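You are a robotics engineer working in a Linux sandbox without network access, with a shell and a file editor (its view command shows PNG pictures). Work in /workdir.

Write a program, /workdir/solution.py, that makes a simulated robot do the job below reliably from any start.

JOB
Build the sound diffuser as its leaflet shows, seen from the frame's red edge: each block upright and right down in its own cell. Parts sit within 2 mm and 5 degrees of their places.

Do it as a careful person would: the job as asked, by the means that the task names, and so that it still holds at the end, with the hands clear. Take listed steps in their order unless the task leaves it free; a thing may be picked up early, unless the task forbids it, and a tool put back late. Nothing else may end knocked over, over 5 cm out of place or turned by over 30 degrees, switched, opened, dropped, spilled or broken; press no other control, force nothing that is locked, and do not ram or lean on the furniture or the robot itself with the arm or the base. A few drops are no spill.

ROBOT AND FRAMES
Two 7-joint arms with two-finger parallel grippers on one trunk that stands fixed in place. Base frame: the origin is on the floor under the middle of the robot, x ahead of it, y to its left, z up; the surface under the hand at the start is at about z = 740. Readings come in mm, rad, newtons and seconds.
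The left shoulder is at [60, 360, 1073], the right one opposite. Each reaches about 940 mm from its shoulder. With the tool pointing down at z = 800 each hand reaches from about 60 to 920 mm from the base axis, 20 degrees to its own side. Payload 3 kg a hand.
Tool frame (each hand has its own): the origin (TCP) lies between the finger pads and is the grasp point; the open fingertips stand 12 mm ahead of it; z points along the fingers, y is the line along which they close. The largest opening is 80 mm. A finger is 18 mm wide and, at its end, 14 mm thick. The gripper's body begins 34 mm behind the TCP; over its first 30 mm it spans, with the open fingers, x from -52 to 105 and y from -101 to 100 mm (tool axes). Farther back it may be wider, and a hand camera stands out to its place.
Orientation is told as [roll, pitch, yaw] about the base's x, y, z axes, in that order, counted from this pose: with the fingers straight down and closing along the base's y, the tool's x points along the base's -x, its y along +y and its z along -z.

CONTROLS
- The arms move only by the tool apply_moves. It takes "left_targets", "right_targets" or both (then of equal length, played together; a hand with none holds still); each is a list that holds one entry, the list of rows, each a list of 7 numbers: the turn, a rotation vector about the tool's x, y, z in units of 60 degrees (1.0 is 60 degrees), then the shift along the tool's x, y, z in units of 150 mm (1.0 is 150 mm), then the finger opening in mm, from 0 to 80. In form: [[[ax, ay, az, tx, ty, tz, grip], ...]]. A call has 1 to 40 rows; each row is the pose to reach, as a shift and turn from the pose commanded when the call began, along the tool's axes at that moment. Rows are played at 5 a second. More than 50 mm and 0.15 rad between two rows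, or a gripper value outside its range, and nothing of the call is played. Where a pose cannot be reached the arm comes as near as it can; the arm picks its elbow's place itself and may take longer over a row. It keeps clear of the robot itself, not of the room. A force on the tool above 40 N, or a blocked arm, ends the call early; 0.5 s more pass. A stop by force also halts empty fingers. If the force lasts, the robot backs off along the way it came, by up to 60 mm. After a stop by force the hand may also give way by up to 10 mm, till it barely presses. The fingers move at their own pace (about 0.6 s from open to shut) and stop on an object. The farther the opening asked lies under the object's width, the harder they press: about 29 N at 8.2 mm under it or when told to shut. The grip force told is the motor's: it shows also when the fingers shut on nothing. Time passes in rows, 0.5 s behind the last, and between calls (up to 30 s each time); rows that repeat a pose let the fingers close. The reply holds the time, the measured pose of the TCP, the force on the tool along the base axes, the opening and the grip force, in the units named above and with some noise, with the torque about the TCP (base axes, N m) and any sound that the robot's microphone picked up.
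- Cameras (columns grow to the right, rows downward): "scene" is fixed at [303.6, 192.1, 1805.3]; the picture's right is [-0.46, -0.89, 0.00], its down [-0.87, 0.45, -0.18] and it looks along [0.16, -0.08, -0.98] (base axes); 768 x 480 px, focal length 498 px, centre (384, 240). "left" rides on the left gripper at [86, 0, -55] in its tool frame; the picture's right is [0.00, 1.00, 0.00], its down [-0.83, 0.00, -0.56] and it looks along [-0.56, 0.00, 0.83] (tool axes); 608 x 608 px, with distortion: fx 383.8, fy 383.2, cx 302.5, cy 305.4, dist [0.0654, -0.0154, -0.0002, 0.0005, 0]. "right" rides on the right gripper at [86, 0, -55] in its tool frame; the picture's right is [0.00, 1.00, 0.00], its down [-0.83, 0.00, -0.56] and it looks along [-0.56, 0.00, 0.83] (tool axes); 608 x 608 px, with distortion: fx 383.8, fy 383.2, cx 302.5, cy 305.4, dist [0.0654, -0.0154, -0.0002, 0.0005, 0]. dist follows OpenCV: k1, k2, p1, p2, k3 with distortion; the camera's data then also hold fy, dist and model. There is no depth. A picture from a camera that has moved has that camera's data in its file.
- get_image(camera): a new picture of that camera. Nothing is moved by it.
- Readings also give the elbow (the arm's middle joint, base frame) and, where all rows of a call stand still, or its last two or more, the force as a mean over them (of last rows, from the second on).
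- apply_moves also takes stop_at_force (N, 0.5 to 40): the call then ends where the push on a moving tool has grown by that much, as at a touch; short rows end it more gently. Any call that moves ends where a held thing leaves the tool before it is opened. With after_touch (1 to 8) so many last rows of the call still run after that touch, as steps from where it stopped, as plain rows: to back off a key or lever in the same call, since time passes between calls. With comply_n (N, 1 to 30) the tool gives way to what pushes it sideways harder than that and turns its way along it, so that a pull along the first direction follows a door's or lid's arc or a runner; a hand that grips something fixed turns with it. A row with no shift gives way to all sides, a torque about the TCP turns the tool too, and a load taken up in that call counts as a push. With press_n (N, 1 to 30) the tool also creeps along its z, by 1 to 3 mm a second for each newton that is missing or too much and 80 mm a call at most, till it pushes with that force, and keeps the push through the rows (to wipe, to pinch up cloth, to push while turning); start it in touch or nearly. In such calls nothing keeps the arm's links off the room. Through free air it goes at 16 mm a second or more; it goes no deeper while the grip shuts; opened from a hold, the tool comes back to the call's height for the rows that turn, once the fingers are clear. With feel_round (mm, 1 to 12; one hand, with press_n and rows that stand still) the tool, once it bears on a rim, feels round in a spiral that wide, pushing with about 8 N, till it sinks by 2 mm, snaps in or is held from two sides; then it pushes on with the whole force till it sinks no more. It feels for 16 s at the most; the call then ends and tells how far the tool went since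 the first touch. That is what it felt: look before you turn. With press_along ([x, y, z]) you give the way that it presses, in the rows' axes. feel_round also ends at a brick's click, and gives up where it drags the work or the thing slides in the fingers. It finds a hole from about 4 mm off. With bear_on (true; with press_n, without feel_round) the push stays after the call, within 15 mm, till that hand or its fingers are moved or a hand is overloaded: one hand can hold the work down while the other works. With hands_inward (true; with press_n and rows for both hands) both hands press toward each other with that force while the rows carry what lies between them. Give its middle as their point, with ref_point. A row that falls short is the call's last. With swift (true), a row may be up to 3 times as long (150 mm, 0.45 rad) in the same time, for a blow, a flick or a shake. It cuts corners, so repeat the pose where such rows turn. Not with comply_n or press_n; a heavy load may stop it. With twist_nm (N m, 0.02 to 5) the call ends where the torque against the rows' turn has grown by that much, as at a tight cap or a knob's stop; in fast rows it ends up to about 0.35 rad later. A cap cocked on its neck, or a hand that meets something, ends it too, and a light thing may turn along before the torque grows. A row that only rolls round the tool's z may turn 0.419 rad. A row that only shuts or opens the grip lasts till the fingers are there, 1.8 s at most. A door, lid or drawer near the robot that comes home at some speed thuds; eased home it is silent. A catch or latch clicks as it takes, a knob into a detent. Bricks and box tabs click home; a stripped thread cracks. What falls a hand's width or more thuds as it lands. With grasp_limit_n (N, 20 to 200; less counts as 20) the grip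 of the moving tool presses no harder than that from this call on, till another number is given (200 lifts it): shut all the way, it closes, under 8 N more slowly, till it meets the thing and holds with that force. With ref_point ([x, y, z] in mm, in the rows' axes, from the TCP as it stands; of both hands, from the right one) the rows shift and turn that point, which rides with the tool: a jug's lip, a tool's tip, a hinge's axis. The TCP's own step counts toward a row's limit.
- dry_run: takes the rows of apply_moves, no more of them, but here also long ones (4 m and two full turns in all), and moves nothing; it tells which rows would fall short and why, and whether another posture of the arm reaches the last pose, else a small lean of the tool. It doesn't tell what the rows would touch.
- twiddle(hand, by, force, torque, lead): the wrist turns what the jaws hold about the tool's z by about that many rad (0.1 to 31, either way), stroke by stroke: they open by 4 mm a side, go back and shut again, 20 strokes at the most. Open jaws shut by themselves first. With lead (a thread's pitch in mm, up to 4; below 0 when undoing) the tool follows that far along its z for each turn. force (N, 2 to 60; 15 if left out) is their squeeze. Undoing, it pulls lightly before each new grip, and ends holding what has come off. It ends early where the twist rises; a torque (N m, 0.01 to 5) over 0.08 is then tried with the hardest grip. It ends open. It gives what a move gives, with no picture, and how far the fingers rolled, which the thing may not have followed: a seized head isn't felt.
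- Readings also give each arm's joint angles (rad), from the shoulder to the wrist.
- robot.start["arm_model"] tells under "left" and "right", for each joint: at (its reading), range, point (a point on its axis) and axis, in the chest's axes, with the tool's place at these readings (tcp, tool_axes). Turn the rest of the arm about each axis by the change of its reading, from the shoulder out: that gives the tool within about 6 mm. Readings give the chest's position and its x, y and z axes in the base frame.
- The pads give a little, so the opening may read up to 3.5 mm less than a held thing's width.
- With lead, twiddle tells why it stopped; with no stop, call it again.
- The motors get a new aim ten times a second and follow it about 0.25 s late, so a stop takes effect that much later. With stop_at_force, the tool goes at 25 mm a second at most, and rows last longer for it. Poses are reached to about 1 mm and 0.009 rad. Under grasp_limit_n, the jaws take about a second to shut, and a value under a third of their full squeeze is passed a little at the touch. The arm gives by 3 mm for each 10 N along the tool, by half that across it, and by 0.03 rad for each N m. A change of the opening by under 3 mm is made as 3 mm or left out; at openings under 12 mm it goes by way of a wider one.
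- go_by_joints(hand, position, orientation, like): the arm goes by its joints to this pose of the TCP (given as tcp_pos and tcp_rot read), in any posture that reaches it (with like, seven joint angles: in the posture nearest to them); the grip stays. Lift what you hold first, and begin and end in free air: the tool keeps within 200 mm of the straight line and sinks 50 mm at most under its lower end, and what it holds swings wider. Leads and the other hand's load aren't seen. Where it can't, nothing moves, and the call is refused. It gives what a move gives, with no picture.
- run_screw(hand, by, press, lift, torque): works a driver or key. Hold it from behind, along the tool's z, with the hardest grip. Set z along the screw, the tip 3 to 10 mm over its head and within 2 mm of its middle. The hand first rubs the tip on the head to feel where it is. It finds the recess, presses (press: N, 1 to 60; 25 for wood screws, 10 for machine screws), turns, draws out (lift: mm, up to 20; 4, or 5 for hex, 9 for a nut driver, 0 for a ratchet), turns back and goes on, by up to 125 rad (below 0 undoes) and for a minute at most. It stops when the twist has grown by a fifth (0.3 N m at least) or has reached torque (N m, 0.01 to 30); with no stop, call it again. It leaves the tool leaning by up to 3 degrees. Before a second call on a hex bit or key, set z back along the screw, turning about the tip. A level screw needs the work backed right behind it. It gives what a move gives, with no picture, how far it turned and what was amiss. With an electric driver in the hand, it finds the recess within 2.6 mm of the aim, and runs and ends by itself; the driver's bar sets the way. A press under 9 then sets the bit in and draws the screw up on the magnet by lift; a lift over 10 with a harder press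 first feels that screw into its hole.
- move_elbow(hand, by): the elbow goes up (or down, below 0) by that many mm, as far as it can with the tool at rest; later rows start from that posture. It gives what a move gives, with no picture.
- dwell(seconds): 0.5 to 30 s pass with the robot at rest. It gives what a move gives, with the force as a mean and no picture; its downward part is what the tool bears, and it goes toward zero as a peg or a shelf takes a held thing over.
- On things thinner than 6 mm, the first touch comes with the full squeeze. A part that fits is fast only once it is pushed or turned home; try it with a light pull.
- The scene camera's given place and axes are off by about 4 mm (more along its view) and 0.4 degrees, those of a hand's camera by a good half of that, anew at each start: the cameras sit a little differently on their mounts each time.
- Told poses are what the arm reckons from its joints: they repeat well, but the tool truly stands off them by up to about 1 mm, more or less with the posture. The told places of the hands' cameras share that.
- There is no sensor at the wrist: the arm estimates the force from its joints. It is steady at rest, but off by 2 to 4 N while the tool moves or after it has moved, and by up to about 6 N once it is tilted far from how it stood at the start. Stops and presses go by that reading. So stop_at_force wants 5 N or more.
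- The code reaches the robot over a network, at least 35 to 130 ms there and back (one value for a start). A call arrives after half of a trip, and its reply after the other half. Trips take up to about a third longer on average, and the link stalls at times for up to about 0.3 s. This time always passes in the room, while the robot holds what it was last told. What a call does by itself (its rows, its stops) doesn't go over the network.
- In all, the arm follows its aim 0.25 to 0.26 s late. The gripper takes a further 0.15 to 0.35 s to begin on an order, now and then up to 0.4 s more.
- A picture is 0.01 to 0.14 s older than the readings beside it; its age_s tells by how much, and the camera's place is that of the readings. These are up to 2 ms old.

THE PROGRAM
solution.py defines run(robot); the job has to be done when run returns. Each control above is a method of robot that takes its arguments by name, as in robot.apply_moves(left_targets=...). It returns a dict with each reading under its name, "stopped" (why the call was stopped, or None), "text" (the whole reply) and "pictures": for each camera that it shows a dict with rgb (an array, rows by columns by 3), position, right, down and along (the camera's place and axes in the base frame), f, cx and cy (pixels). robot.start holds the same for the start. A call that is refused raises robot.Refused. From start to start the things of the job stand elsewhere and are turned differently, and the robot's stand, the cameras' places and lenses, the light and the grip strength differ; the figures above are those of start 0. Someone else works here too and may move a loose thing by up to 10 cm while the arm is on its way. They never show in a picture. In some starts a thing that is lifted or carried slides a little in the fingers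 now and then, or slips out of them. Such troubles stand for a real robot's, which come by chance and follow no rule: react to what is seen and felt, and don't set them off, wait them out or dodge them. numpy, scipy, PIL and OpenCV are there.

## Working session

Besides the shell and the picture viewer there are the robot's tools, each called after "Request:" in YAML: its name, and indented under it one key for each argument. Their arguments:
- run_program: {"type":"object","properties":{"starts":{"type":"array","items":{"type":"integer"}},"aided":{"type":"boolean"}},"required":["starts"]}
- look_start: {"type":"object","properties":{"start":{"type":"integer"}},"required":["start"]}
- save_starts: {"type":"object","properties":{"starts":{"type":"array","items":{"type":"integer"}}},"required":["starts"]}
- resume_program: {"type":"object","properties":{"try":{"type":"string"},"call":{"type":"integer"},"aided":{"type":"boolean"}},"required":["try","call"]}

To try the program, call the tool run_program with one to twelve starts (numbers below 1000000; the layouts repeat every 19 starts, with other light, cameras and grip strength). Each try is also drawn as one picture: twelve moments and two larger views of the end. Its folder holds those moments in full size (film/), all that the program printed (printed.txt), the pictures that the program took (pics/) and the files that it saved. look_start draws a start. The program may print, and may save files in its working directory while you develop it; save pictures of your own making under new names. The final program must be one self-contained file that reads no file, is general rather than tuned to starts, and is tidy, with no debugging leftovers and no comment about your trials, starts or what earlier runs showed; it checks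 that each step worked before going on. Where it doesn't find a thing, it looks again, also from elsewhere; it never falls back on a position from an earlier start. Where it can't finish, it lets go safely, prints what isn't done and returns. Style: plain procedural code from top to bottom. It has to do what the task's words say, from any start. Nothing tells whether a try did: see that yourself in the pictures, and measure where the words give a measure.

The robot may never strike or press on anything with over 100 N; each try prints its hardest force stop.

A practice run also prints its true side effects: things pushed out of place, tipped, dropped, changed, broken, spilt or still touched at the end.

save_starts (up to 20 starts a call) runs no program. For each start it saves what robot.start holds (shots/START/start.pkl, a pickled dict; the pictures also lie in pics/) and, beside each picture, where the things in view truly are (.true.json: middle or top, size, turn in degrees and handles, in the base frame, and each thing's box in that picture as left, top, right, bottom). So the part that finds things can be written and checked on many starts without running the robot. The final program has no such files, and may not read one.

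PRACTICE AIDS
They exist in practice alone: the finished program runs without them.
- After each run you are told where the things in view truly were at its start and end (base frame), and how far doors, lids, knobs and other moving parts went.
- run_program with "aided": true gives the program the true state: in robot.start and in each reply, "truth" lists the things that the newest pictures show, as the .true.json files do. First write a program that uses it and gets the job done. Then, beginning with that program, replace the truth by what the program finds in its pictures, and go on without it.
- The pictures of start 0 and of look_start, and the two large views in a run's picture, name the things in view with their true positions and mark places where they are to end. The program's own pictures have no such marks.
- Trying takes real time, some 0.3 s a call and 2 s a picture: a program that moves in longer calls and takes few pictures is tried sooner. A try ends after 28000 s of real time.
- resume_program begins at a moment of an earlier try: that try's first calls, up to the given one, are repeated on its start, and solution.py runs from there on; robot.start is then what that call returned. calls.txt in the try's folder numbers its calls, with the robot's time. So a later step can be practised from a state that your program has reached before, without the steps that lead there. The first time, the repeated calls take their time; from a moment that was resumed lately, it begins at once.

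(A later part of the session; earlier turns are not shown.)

Request:
run_program:
  starts: [407,408,409,410,411,412,413]

```text
start 407: the program ran to its end; ended at 733 s after 427 calls; force stops 0; side effects: none; picture: runs/045_start407/film.png
truly, at the start (base frame, mm): white diffuser block middle [445.0, -61.0, 768.0], turned -160.0 degrees; white diffuser block middle [428.0, -206.0, 768.0], turned -120.0 degrees; white diffuser block middle [409.0, 176.0, 768.0], turned 16.0 degrees; white diffuser block middle [442.0, -322.0, 768.0], turned 16.0 degrees; orange diffuser block middle [436.0, 68.0, 782.0], turned -87.0 degrees; orange diffuser block middle [436.0, -402.0, 782.0], turned -93.0 degrees; orange diffuser block middle [515.0, 165.0, 782.0], turned 99.0 degrees; orange diffuser block middle [511.0, -328.0, 782.0], turned -87.0 degrees; orange diffuser block middle [511.0, 68.0, 782.0], turned -94.0 degrees; blue diffuser block middle [511.0, -402.0, 796.0], turned -90.0 degrees; blue diffuser block middle [586.0, 142.0, 796.0], turned -87.0 degrees; blue diffuser block middle [586.0, -328.0, 796.0], turned -94.0 degrees; blue diffuser block middle [586.0, 68.0, 796.0], turned -90.0 degrees; blue diffuser block middle [586.0, -402.0, 796.0], turned -87.0 degrees; brown diffuser block middle [661.0, 142.0, 810.0], turned -94.0 degrees; brown diffuser block middle [655.0, -316.0, 810.0], turned -64.0 degrees
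truly, at the end (base frame, mm): white diffuser block middle [616.0, -109.0, 777.0], turned 90.0 degrees; white diffuser block middle [574.0, -150.0, 777.0], turned -90.0 degrees; white diffuser block middle [659.0, -66.0, 777.0], turned -90.0 degrees; white diffuser block middle [659.0, -235.0, 777.0], turned 0.0 degrees; orange diffuser block middle [575.0, -193.0, 791.0], turned -90.0 degrees; orange diffuser block middle [617.0, -235.0, 791.0], turned -180.0 degrees; orange diffuser block middle [617.0, -23.0, 791.0], turned -180.0 degrees; orange diffuser block middle [574.0, -66.0, 791.0], turned -90.0 degrees; orange diffuser block middle [659.0, -150.0, 791.0], turned -90.0 degrees; blue diffuser block middle [658.0, -193.0, 805.0], turned -90.0 degrees; blue diffuser block middle [658.0, -24.0, 805.0], turned -90.0 degrees; blue diffuser block middle [616.0, -151.0, 805.0], turned -90.0 degrees; blue diffuser block middle [575.0, -109.0, 805.0], turned -90.0 degrees; blue diffuser block middle [574.0, -235.0, 805.0], turned -90.0 degrees; brown diffuser block middle [574.0, -24.0, 819.0], turned -90.0 degrees; brown diffuser block middle [658.0, -108.0, 819.0], turned -90.0 degrees
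The diffuser is built.

start 408: the program ran to its end; ended at 749 s after 427 calls; force stops 0; side effects: none; picture: runs/045_start408/film.png
truly, at the start (base frame, mm): white diffuser block middle [489.0, -72.0, 768.0], turned -80.0 degrees; white diffuser block middle [461.0, -262.0, 768.0], turned -58.0 degrees; white diffuser block middle [421.0, 161.0, 763.0], turned 180.0 degrees; white diffuser block middle [486.0, -328.0, 768.0], turned -90.0 degrees; orange diffuser block middle [486.0, 68.0, 782.0], turned -87.0 degrees; orange diffuser block middle [440.0, -415.0, 782.0], turned -26.0 degrees; orange diffuser block middle [561.0, 142.0, 782.0], turned -90.0 degrees; orange diffuser block middle [561.0, -328.0, 782.0], turned -87.0 degrees; orange diffuser block middle [561.0, 68.0, 782.0], turned -94.0 degrees; blue diffuser block middle [561.0, -402.0, 796.0], turned -90.0 degrees; blue diffuser block middle [636.0, 142.0, 796.0], turned -87.0 degrees; blue diffuser block middle [636.0, -328.0, 796.0], turned -94.0 degrees; blue diffuser block middle [636.0, 68.0, 796.0], turned -90.0 degrees; blue diffuser block middle [636.0, -402.0, 796.0], turned -87.0 degrees; brown diffuser block middle [711.0, 142.0, 810.0], turned -94.0 degrees; brown diffuser block middle [711.0, -328.0, 810.0], turned -90.0 degrees
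truly, at the end (base frame, mm): white diffuser block middle [666.0, -108.0, 777.0], turned -90.0 degrees; white diffuser block middle [625.0, -150.0, 777.0], turned 0.0 degrees; white diffuser block middle [708.0, -67.0, 777.0], turned -90.0 degrees; white diffuser block middle [709.0, -235.0, 777.0], turned -180.0 degrees; orange diffuser block middle [624.0, -66.0, 791.0], turned -90.0 degrees; orange diffuser block middle [666.0, -236.0, 791.0], turned -90.0 degrees; orange diffuser block middle [624.0, -193.0, 791.0], turned -90.0 degrees; orange diffuser block middle [666.0, -25.0, 791.0], turned -90.0 degrees; orange diffuser block middle [709.0, -151.0, 791.0], turned -90.0 degrees; blue diffuser block middle [709.0, -193.0, 805.0], turned -90.0 degrees; blue diffuser block middle [708.0, -24.0, 805.0], turned -90.0 degrees; blue diffuser block middle [667.0, -151.0, 805.0], turned -90.0 degrees; blue diffuser block middle [624.0, -109.0, 805.0], turned -90.0 degrees; blue diffuser block middle [625.0, -236.0, 805.0], turned -90.0 degrees; brown diffuser block middle [625.0, -24.0, 819.0], turned -90.0 degrees; brown diffuser block middle [708.0, -109.0, 819.0], turned -90.0 degrees
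The diffuser is built.

start 409: the program ran to its end; ended at 743 s after 433 calls; force stops 0; side effects: none; picture: runs/045_start409/film.png
truly, at the start (base frame, mm): white diffuser block middle [315.0, 67.0, 768.0], turned -51.0 degrees; white diffuser block middle [336.0, -145.0, 768.0], turned -87.0 degrees; white diffuser block middle [311.0, 282.0, 768.0], turned -57.0 degrees; white diffuser block middle [336.0, -228.0, 768.0], turned -90.0 degrees; orange diffuser block middle [336.0, 168.0, 782.0], turned -87.0 degrees; orange diffuser block middle [336.0, -302.0, 782.0], turned -93.0 degrees; orange diffuser block middle [411.0, 242.0, 782.0], turned -90.0 degrees; orange diffuser block middle [411.0, -228.0, 782.0], turned -87.0 degrees; orange diffuser block middle [411.0, 168.0, 782.0], turned -94.0 degrees; blue diffuser block middle [411.0, -302.0, 796.0], turned -90.0 degrees; blue diffuser block middle [486.0, 242.0, 796.0], turned -87.0 degrees; blue diffuser block middle [486.0, -228.0, 796.0], turned -94.0 degrees; blue diffuser block middle [486.0, 168.0, 796.0], turned -90.0 degrees; blue diffuser block middle [486.0, -302.0, 796.0], turned -87.0 degrees; brown diffuser block middle [561.0, 242.0, 810.0], turned -94.0 degrees; brown diffuser block middle [561.0, -228.0, 810.0], turned -90.0 degrees
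truly, at the end (base frame, mm): white diffuser block middle [516.0, -9.0, 777.0], turned -90.0 degrees; white diffuser block middle [474.0, -51.0, 777.0], turned 0.0 degrees; white diffuser block middle [558.0, 33.0, 777.0], turned -180.0 degrees; white diffuser block middle [558.0, -136.0, 777.0], turned 180.0 degrees; orange diffuser block middle [474.0, 33.0, 791.0], turned -90.0 degrees; orange diffuser block middle [516.0, -136.0, 791.0], turned 180.0 degrees; orange diffuser block middle [516.0, 76.0, 791.0], turned 0.0 degrees; orange diffuser block middle [474.0, -93.0, 791.0], turned -90.0 degrees; orange diffuser block middle [559.0, -51.0, 791.0], turned -90.0 degrees; blue diffuser block middle [474.0, -136.0, 805.0], turned -90.0 degrees; blue diffuser block middle [559.0, 76.0, 805.0], turned -90.0 degrees; blue diffuser block middle [516.0, -52.0, 805.0], turned -90.0 degrees; blue diffuser block middle [474.0, -9.0, 805.0], turned -90.0 degrees; blue diffuser block middle [559.0, -93.0, 805.0], turned -90.0 degrees; brown diffuser block middle [475.0, 76.0, 819.0], turned -90.0 degrees; brown diffuser block middle [558.0, -9.0, 819.0], turned -90.0 degrees
The diffuser is built.

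start 410: the program ran to its end; ended at 728 s after 424 calls; force stops 0; side effects: none; picture: runs/045_start410/film.png
truly, at the start (base frame, mm): white diffuser block middle [456.0, -9.0, 768.0], turned -135.0 degrees; white diffuser block middle [509.0, -190.0, 768.0], turned 2.0 degrees; white diffuser block middle [486.0, 142.0, 768.0], turned -93.0 degrees; white diffuser block middle [486.0, -328.0, 768.0], turned -90.0 degrees; orange diffuser block middle [486.0, 68.0, 782.0], turned -87.0 degrees; orange diffuser block middle [457.0, -405.0, 782.0], turned -1.0 degrees; orange diffuser block middle [561.0, 142.0, 782.0], turned -90.0 degrees; orange diffuser block middle [561.0, -328.0, 782.0], turned -87.0 degrees; orange diffuser block middle [561.0, 68.0, 782.0], turned -94.0 degrees; blue diffuser block middle [561.0, -402.0, 796.0], turned -90.0 degrees; blue diffuser block middle [636.0, 142.0, 796.0], turned -87.0 degrees; blue diffuser block middle [636.0, -328.0, 796.0], turned -94.0 degrees; blue diffuser block middle [636.0, 68.0, 796.0], turned -90.0 degrees; blue diffuser block middle [636.0, -402.0, 796.0], turned -87.0 degrees; brown diffuser block middle [711.0, 142.0, 810.0], turned -94.0 degrees; brown diffuser block middle [711.0, -328.0, 810.0], turned -90.0 degrees
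truly, at the end (base frame, mm): white diffuser block middle [667.0, -108.0, 777.0], turned -180.0 degrees; white diffuser block middle [624.0, -151.0, 777.0], turned 0.0 degrees; white diffuser block middle [709.0, -66.0, 777.0], turned -90.0 degrees; white diffuser block middle [709.0, -235.0, 777.0], turned 180.0 degrees; orange diffuser block middle [709.0, -150.0, 791.0], turned -90.0 degrees; orange diffuser block middle [666.0, -236.0, 791.0], turned -91.0 degrees; orange diffuser block middle [667.0, -24.0, 791.0], turned 0.0 degrees; orange diffuser block middle [624.0, -194.0, 791.0], turned -90.0 degrees; orange diffuser block middle [625.0, -66.0, 791.0], turned -90.0 degrees; blue diffuser block middle [709.0, -192.0, 805.0], turned -90.0 degrees; blue diffuser block middle [708.0, -24.0, 805.0], turned -90.0 degrees; blue diffuser block middle [666.0, -150.0, 805.0], turned -90.0 degrees; blue diffuser block middle [624.0, -109.0, 805.0], turned -90.0 degrees; blue diffuser block middle [624.0, -235.0, 805.0], turned -90.0 degrees; brown diffuser block middle [625.0, -24.0, 819.0], turned -90.0 degrees; brown diffuser block middle [708.0, -109.0, 819.0], turned -90.0 degrees
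The diffuser is built.

start 411: the program ran to its end; ended at 1039 s after 601 calls; force stops 0; side effects: none; picture: runs/045_start411/film.png
truly, at the start (base frame, mm): white diffuser block middle [478.0, 54.0, 768.0], turned 11.0 degrees; white diffuser block middle [467.0, -160.0, 768.0], turned -43.0 degrees; white diffuser block middle [459.0, 196.0, 768.0], turned 108.0 degrees; white diffuser block middle [486.0, -278.0, 768.0], turned -90.0 degrees; orange diffuser block middle [486.0, 118.0, 782.0], turned -87.0 degrees; orange diffuser block middle [486.0, -352.0, 782.0], turned -93.0 degrees; orange diffuser block middle [561.0, 192.0, 782.0], turned -90.0 degrees; orange diffuser block middle [561.0, -278.0, 782.0], turned -87.0 degrees; orange diffuser block middle [561.0, 118.0, 782.0], turned -94.0 degrees; blue diffuser block middle [561.0, -352.0, 796.0], turned -90.0 degrees; blue diffuser block middle [636.0, 192.0, 796.0], turned -87.0 degrees; blue diffuser block middle [636.0, -278.0, 796.0], turned -94.0 degrees; blue diffuser block middle [636.0, 118.0, 796.0], turned -90.0 degrees; blue diffuser block middle [636.0, -352.0, 796.0], turned -87.0 degrees; brown diffuser block middle [711.0, 192.0, 810.0], turned -94.0 degrees; brown diffuser block middle [711.0, -278.0, 810.0], turned -90.0 degrees
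truly, at the end (base frame, mm): white diffuser block middle [667.0, -58.0, 777.0], turned -90.0 degrees; white diffuser block middle [625.0, -101.0, 777.0], turned 0.0 degrees; white diffuser block middle [708.0, -17.0, 777.0], turned 0.0 degrees; white diffuser block middle [709.0, -185.0, 777.0], turned 0.0 degrees; orange diffuser block middle [709.0, -101.0, 791.0], turned -180.0 degrees; orange diffuser block middle [667.0, -186.0, 791.0], turned -90.0 degrees; orange diffuser block middle [667.0, 26.0, 791.0], turned 0.0 degrees; orange diffuser block middle [625.0, -143.0, 791.0], turned -90.0 degrees; orange diffuser block middle [625.0, -17.0, 791.0], turned -90.0 degrees; blue diffuser block middle [709.0, -143.0, 805.0], turned -90.0 degrees; blue diffuser block middle [709.0, 26.0, 805.0], turned -90.0 degrees; blue diffuser block middle [667.0, -101.0, 805.0], turned -89.0 degrees; blue diffuser block middle [625.0, -58.0, 805.0], turned -90.0 degrees; blue diffuser block middle [625.0, -186.0, 805.0], turned -90.0 degrees; brown diffuser block middle [625.0, 26.0, 819.0], turned -90.0 degrees; brown diffuser block middle [709.0, -59.0, 819.0], turned -90.0 degrees
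The diffuser is built.

start 412: the program ran to its end; ended at 758 s after 444 calls; force stops 0; side effects: none; picture: runs/045_start412/film.png
truly, at the start (base frame, mm): white diffuser block middle [447.0, -23.0, 768.0], turned -75.0 degrees; white diffuser block middle [450.0, -187.0, 768.0], turned 114.0 degrees; white diffuser block middle [436.0, 142.0, 768.0], turned -93.0 degrees; white diffuser block middle [436.0, -328.0, 768.0], turned -90.0 degrees; orange diffuser block middle [436.0, 68.0, 782.0], turned -87.0 degrees; orange diffuser block middle [436.0, -402.0, 782.0], turned -94.0 degrees; orange diffuser block middle [511.0, 142.0, 782.0], turned -90.0 degrees; orange diffuser block middle [507.0, -295.0, 782.0], turned -97.0 degrees; orange diffuser block middle [511.0, 68.0, 782.0], turned -94.0 degrees; blue diffuser block middle [511.0, -402.0, 796.0], turned -90.0 degrees; blue diffuser block middle [586.0, 142.0, 796.0], turned -87.0 degrees; blue diffuser block middle [586.0, -328.0, 796.0], turned -94.0 degrees; blue diffuser block middle [586.0, 68.0, 796.0], turned -90.0 degrees; blue diffuser block middle [586.0, -402.0, 796.0], turned -87.0 degrees; brown diffuser block middle [661.0, 142.0, 810.0], turned -94.0 degrees; brown diffuser block middle [661.0, -303.0, 810.0], turned 163.0 degrees
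truly, at the end (base frame, mm): white diffuser block middle [616.0, -109.0, 777.0], turned 180.0 degrees; white diffuser block middle [658.0, -67.0, 777.0], turned -90.0 degrees; white diffuser block middle [658.0, -236.0, 777.0], turned 0.0 degrees; orange diffuser block middle [616.0, -236.0, 791.0], turned -90.0 degrees; orange diffuser block middle [616.0, -24.0, 791.0], turned 0.0 degrees; orange diffuser block middle [574.0, -193.0, 791.0], turned -90.0 degrees; orange diffuser block middle [574.0, -67.0, 791.0], turned -90.0 degrees; blue diffuser block middle [658.0, -194.0, 805.0], turned -91.0 degrees; blue diffuser block middle [659.0, -24.0, 805.0], turned -90.0 degrees; blue diffuser block middle [574.0, -109.0, 805.0], turned -90.0 degrees; blue diffuser block middle [574.0, -236.0, 805.0], turned -90.0 degrees; brown diffuser block middle [574.0, -25.0, 819.0], turned -90.0 degrees; brown diffuser block middle [658.0, -108.0, 819.0], turned 180.0 degrees; brown diffuser block middle [616.0, -67.0, 819.0], turned -90.0 degrees; brown diffuser block middle [617.0, -193.0, 819.0], turned -90.0 degrees; folded teal t-shirt middle [565.0, -629.0, 769.0], turned -89.0 degrees
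The diffuser is built.

start 413: the program ran to its end; ended at 712 s after 402 calls; force stops 0; side effects: none; picture: runs/045_start413/film.png
truly, at the start (base frame, mm): white diffuser block middle [369.0, 3.0, 768.0], turned -41.0 degrees; white diffuser block middle [372.0, -144.0, 768.0], turned -130.0 degrees; white diffuser block middle [365.0, 194.0, 768.0], turned 172.0 degrees; white diffuser block middle [386.0, -278.0, 768.0], turned -90.0 degrees; orange diffuser block middle [386.0, 118.0, 782.0], turned -87.0 degrees; orange diffuser block middle [368.0, -363.0, 782.0], turned -106.0 degrees; orange diffuser block middle [461.0, 192.0, 782.0], turned -90.0 degrees; orange diffuser block middle [461.0, -278.0, 782.0], turned -87.0 degrees; orange diffuser block middle [461.0, 118.0, 782.0], turned -94.0 degrees; blue diffuser block middle [461.0, -352.0, 796.0], turned -90.0 degrees; blue diffuser block middle [536.0, 192.0, 796.0], turned -87.0 degrees; blue diffuser block middle [536.0, -278.0, 796.0], turned -94.0 degrees; blue diffuser block middle [536.0, 118.0, 796.0], turned -90.0 degrees; blue diffuser block middle [536.0, -352.0, 796.0], turned -87.0 degrees; brown diffuser block middle [607.0, 224.0, 810.0], turned -42.0 degrees; brown diffuser block middle [611.0, -278.0, 810.0], turned -90.0 degrees
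truly, at the end (base frame, mm): white diffuser block middle [566.0, -58.0, 777.0], turned -90.0 degrees; white diffuser block middle [525.0, -101.0, 777.0], turned -90.0 degrees; white diffuser block middle [608.0, -16.0, 777.0], turned -180.0 degrees; white diffuser block middle [609.0, -186.0, 777.0], turned -180.0 degrees; orange diffuser block middle [609.0, -101.0, 791.0], turned -90.0 degrees; orange diffuser block middle [567.0, -185.0, 791.0], turned -90.0 degrees; orange diffuser block middle [567.0, 26.0, 791.0], turned 0.0 degrees; orange diffuser block middle [524.0, -144.0, 791.0], turned -90.0 degrees; orange diffuser block middle [524.0, -17.0, 791.0], turned -90.0 degrees; blue diffuser block middle [524.0, -186.0, 805.0], turned -91.0 degrees; blue diffuser block middle [609.0, 25.0, 805.0], turned -91.0 degrees; blue diffuser block middle [566.0, -101.0, 805.0], turned -90.0 degrees; blue diffuser block middle [525.0, -58.0, 805.0], turned -90.0 degrees; blue diffuser block middle [609.0, -144.0, 805.0], turned -90.0 degrees; brown diffuser block middle [524.0, 25.0, 819.0], turned 0.0 degrees; brown diffuser block middle [566.0, -17.0, 819.0], turned -90.0 degrees
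The diffuser is built.
```

```bash
cd /workdir; python3 - <<'E'
import glob,os,cv2,json,numpy as np
ims=[]
for d in sorted(glob.glob('/workdir/runs/04[45]_*')):
    F=[f for f in sorted(glob.glob(d+'/pics/*.png'),key=lambda f:int(os.path.basename(f).split('_')[0])) if 'scene' not in f]
    far=json.load(open(F[-8][:-3]+'json'))['position'][2]
    im=cv2.imread(F[-8]); im=(255*(im/255)**.7).astype(np.uint8)[40:540]
    if d.endswith(('410','411')): im=(255*(cv2.imread(F[-9])/255)**.7).astype(np.uint8)[108:608]
    cv2.putText(im,d.split('_')[-1],(5,30),0,1.1,(0,255,255),2); ims.append(cv2.resize(im,None,fx=.52,fy=.52,interpolation=cv2.INTER_AREA))
while len(ims)%5: ims.append(ims[0]*0)
cv2.imwrite('/workdir/tmp/b.png',np.vstack([np.hstack(ims[i:i+5]) for i in range(0,len(ims),5)]))
E
python3 dev/t50.py 044 045; cmp solution.py runs/045_start413/solution.py && cmp solution.py runs/041_start300/solution.py && echo same; grep -n "open(\|pickle\|DBG\|truth\|print(" solution.py
```

```text
044_start400 [(237.9, 5), (315.0, 5)]
044_start401 [(278.4, 5), (315.9, 2), (608.0, 5)]
044_start402 [(301.2, 5), (405.4, 5), (758.1, 5)]
044_start403 [(227.9, 2), (511.6, 5), (652.2, 5)]
044_start404 []
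044_start405 [(304.9, 5), (566.0, 5), (613.0, 1)]
044_start406 [(119.1, 6), (314.8, 5), (699.2, 5)]
045_start407 []
045_start408 []
045_start409 [(118.5, 2)]
045_start410 [(162.7, 5)]
045_start411 [(164.3, 5), (365.6, 5), (445.8, 5), (494.6, 5), (600.5, 5)]
045_start412 [(677.5, 5)]
045_start413 []
same
288:        print(f"The {hand} arm couldn't be unwound: {refusal}")
1638:        print(f"Not finished: {trouble}. Cells still to fill, as (row from the red edge, column from the right):",
1641:        print("The diffuser is built.")
```

View /workdir/tmp/b.png

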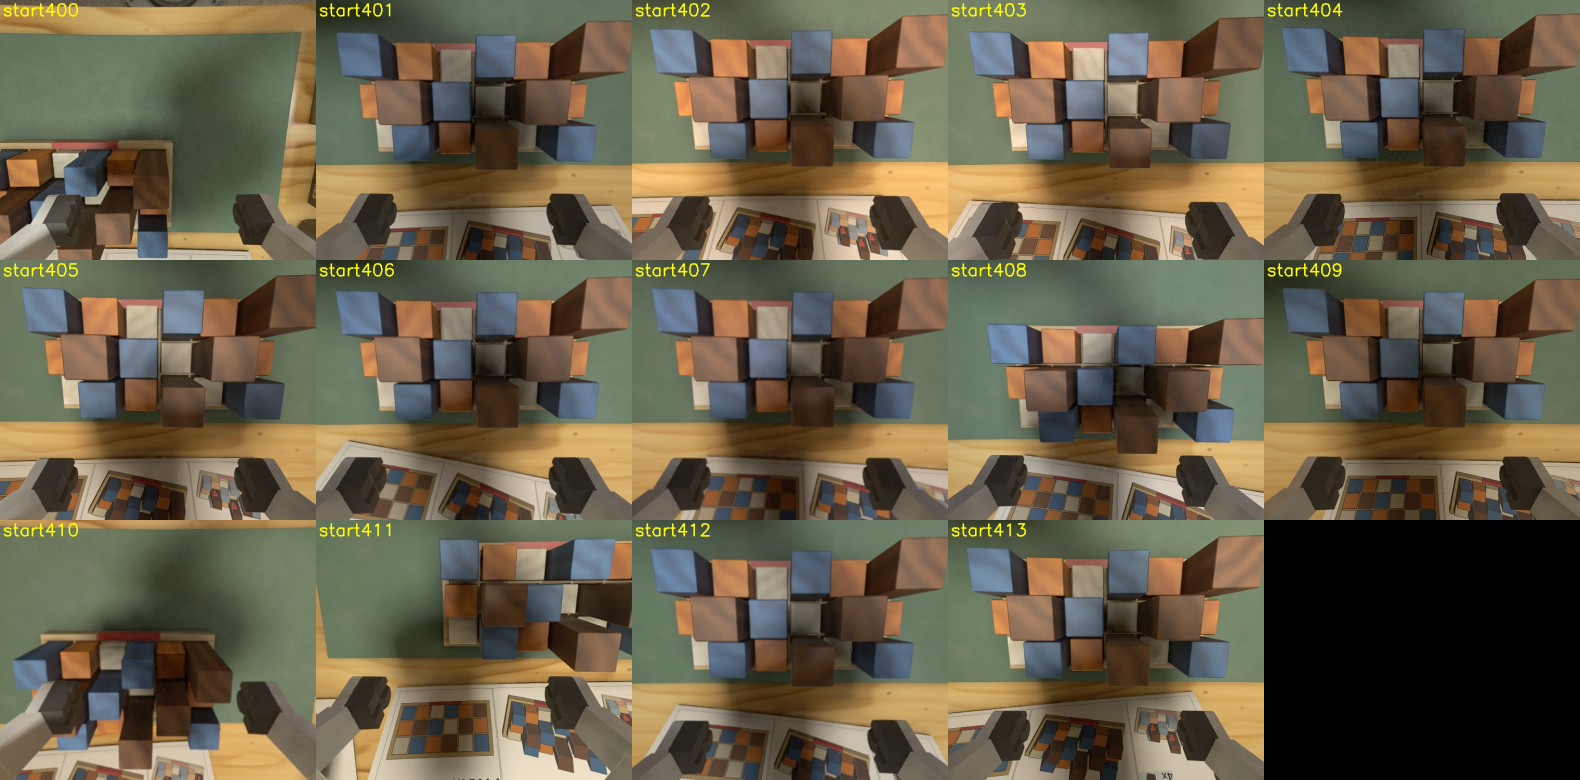

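View /workdir/tmp/a.png

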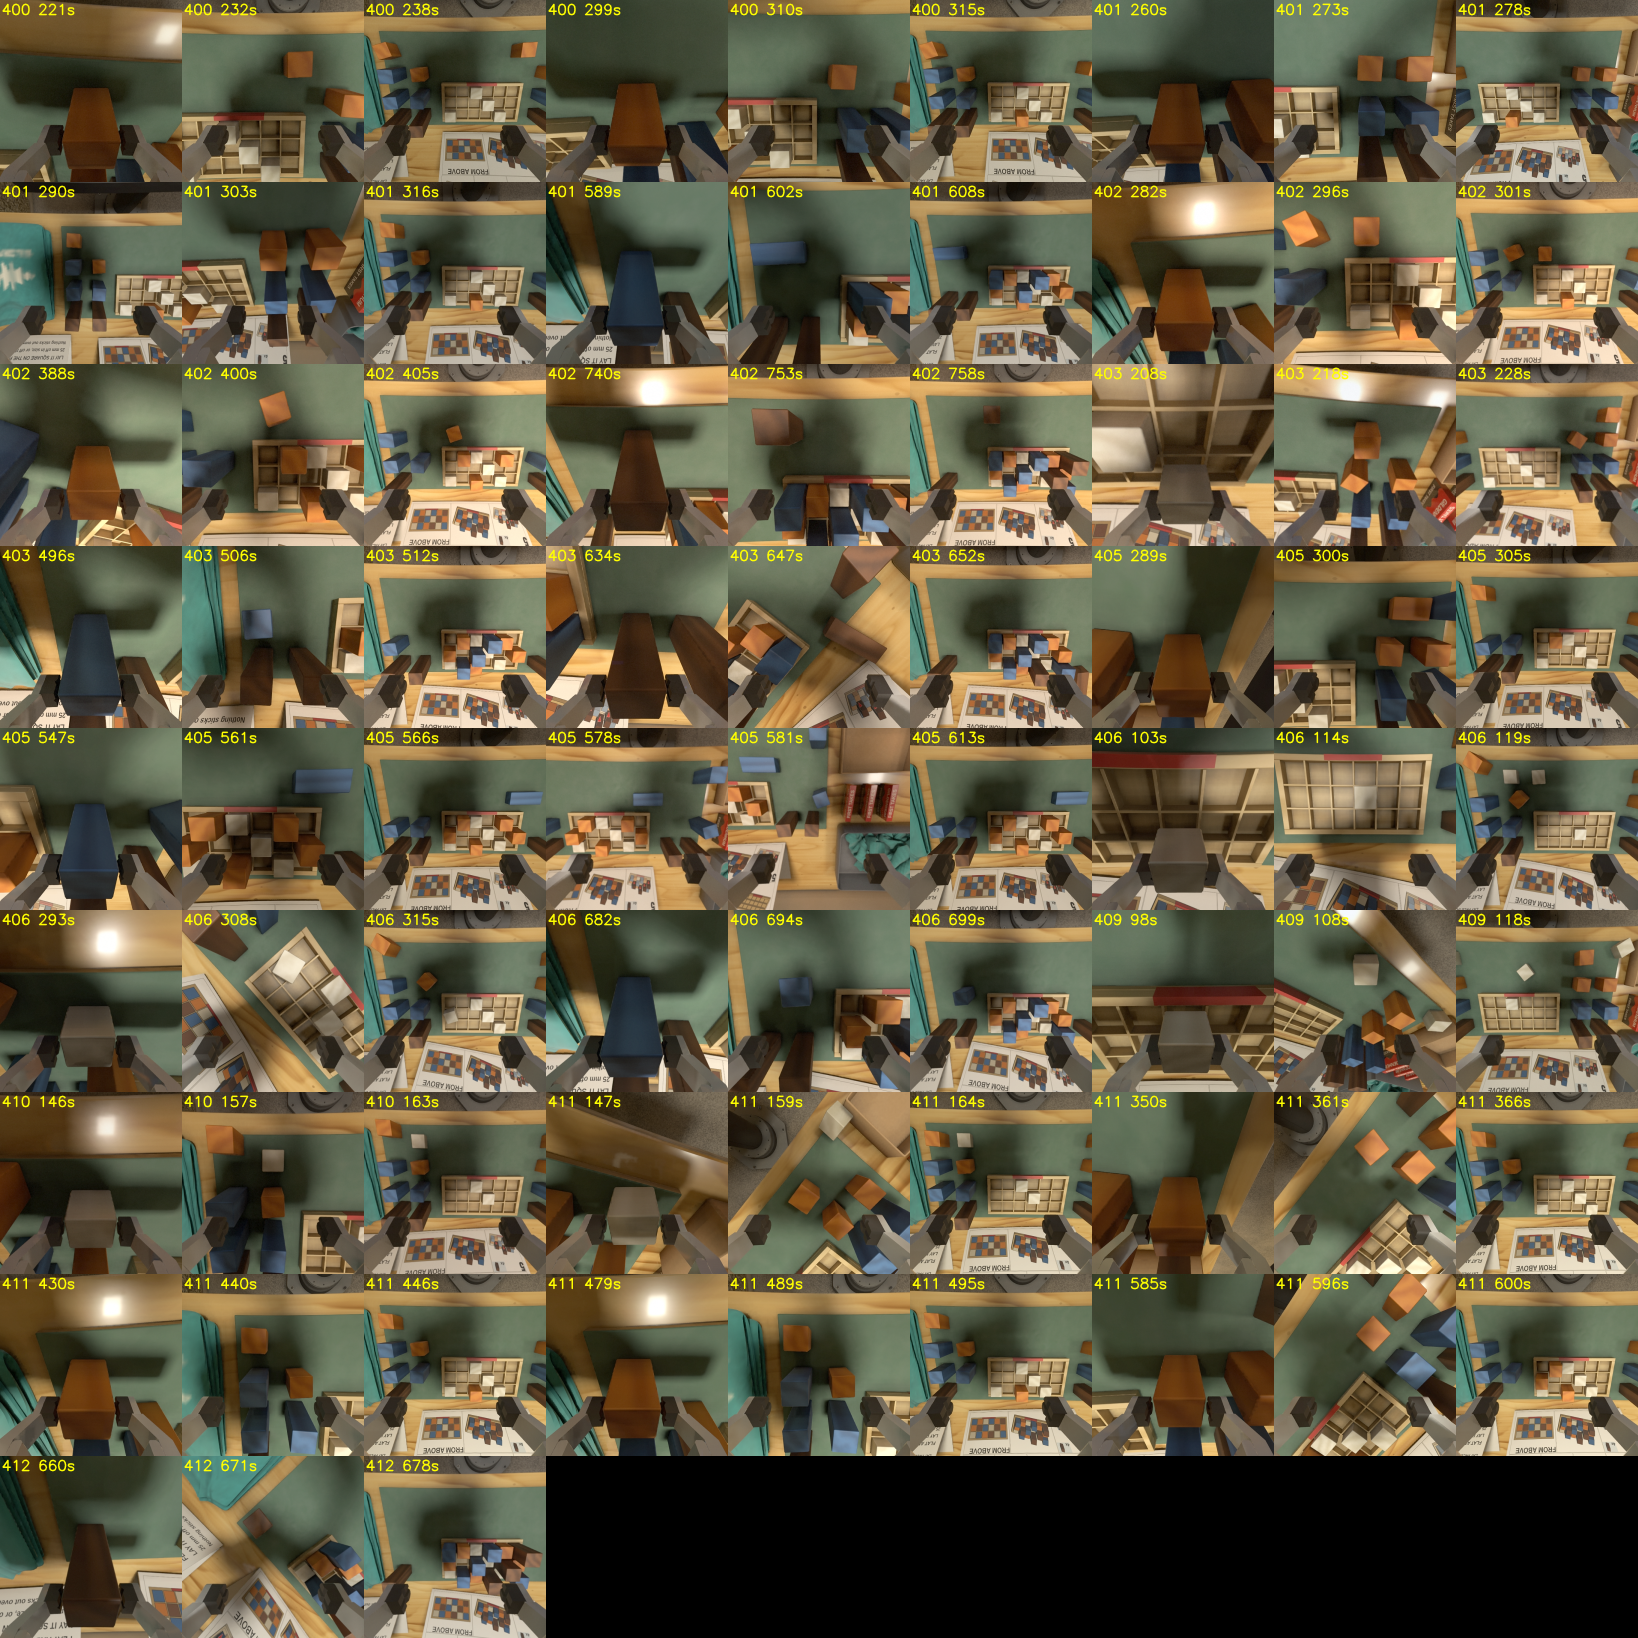

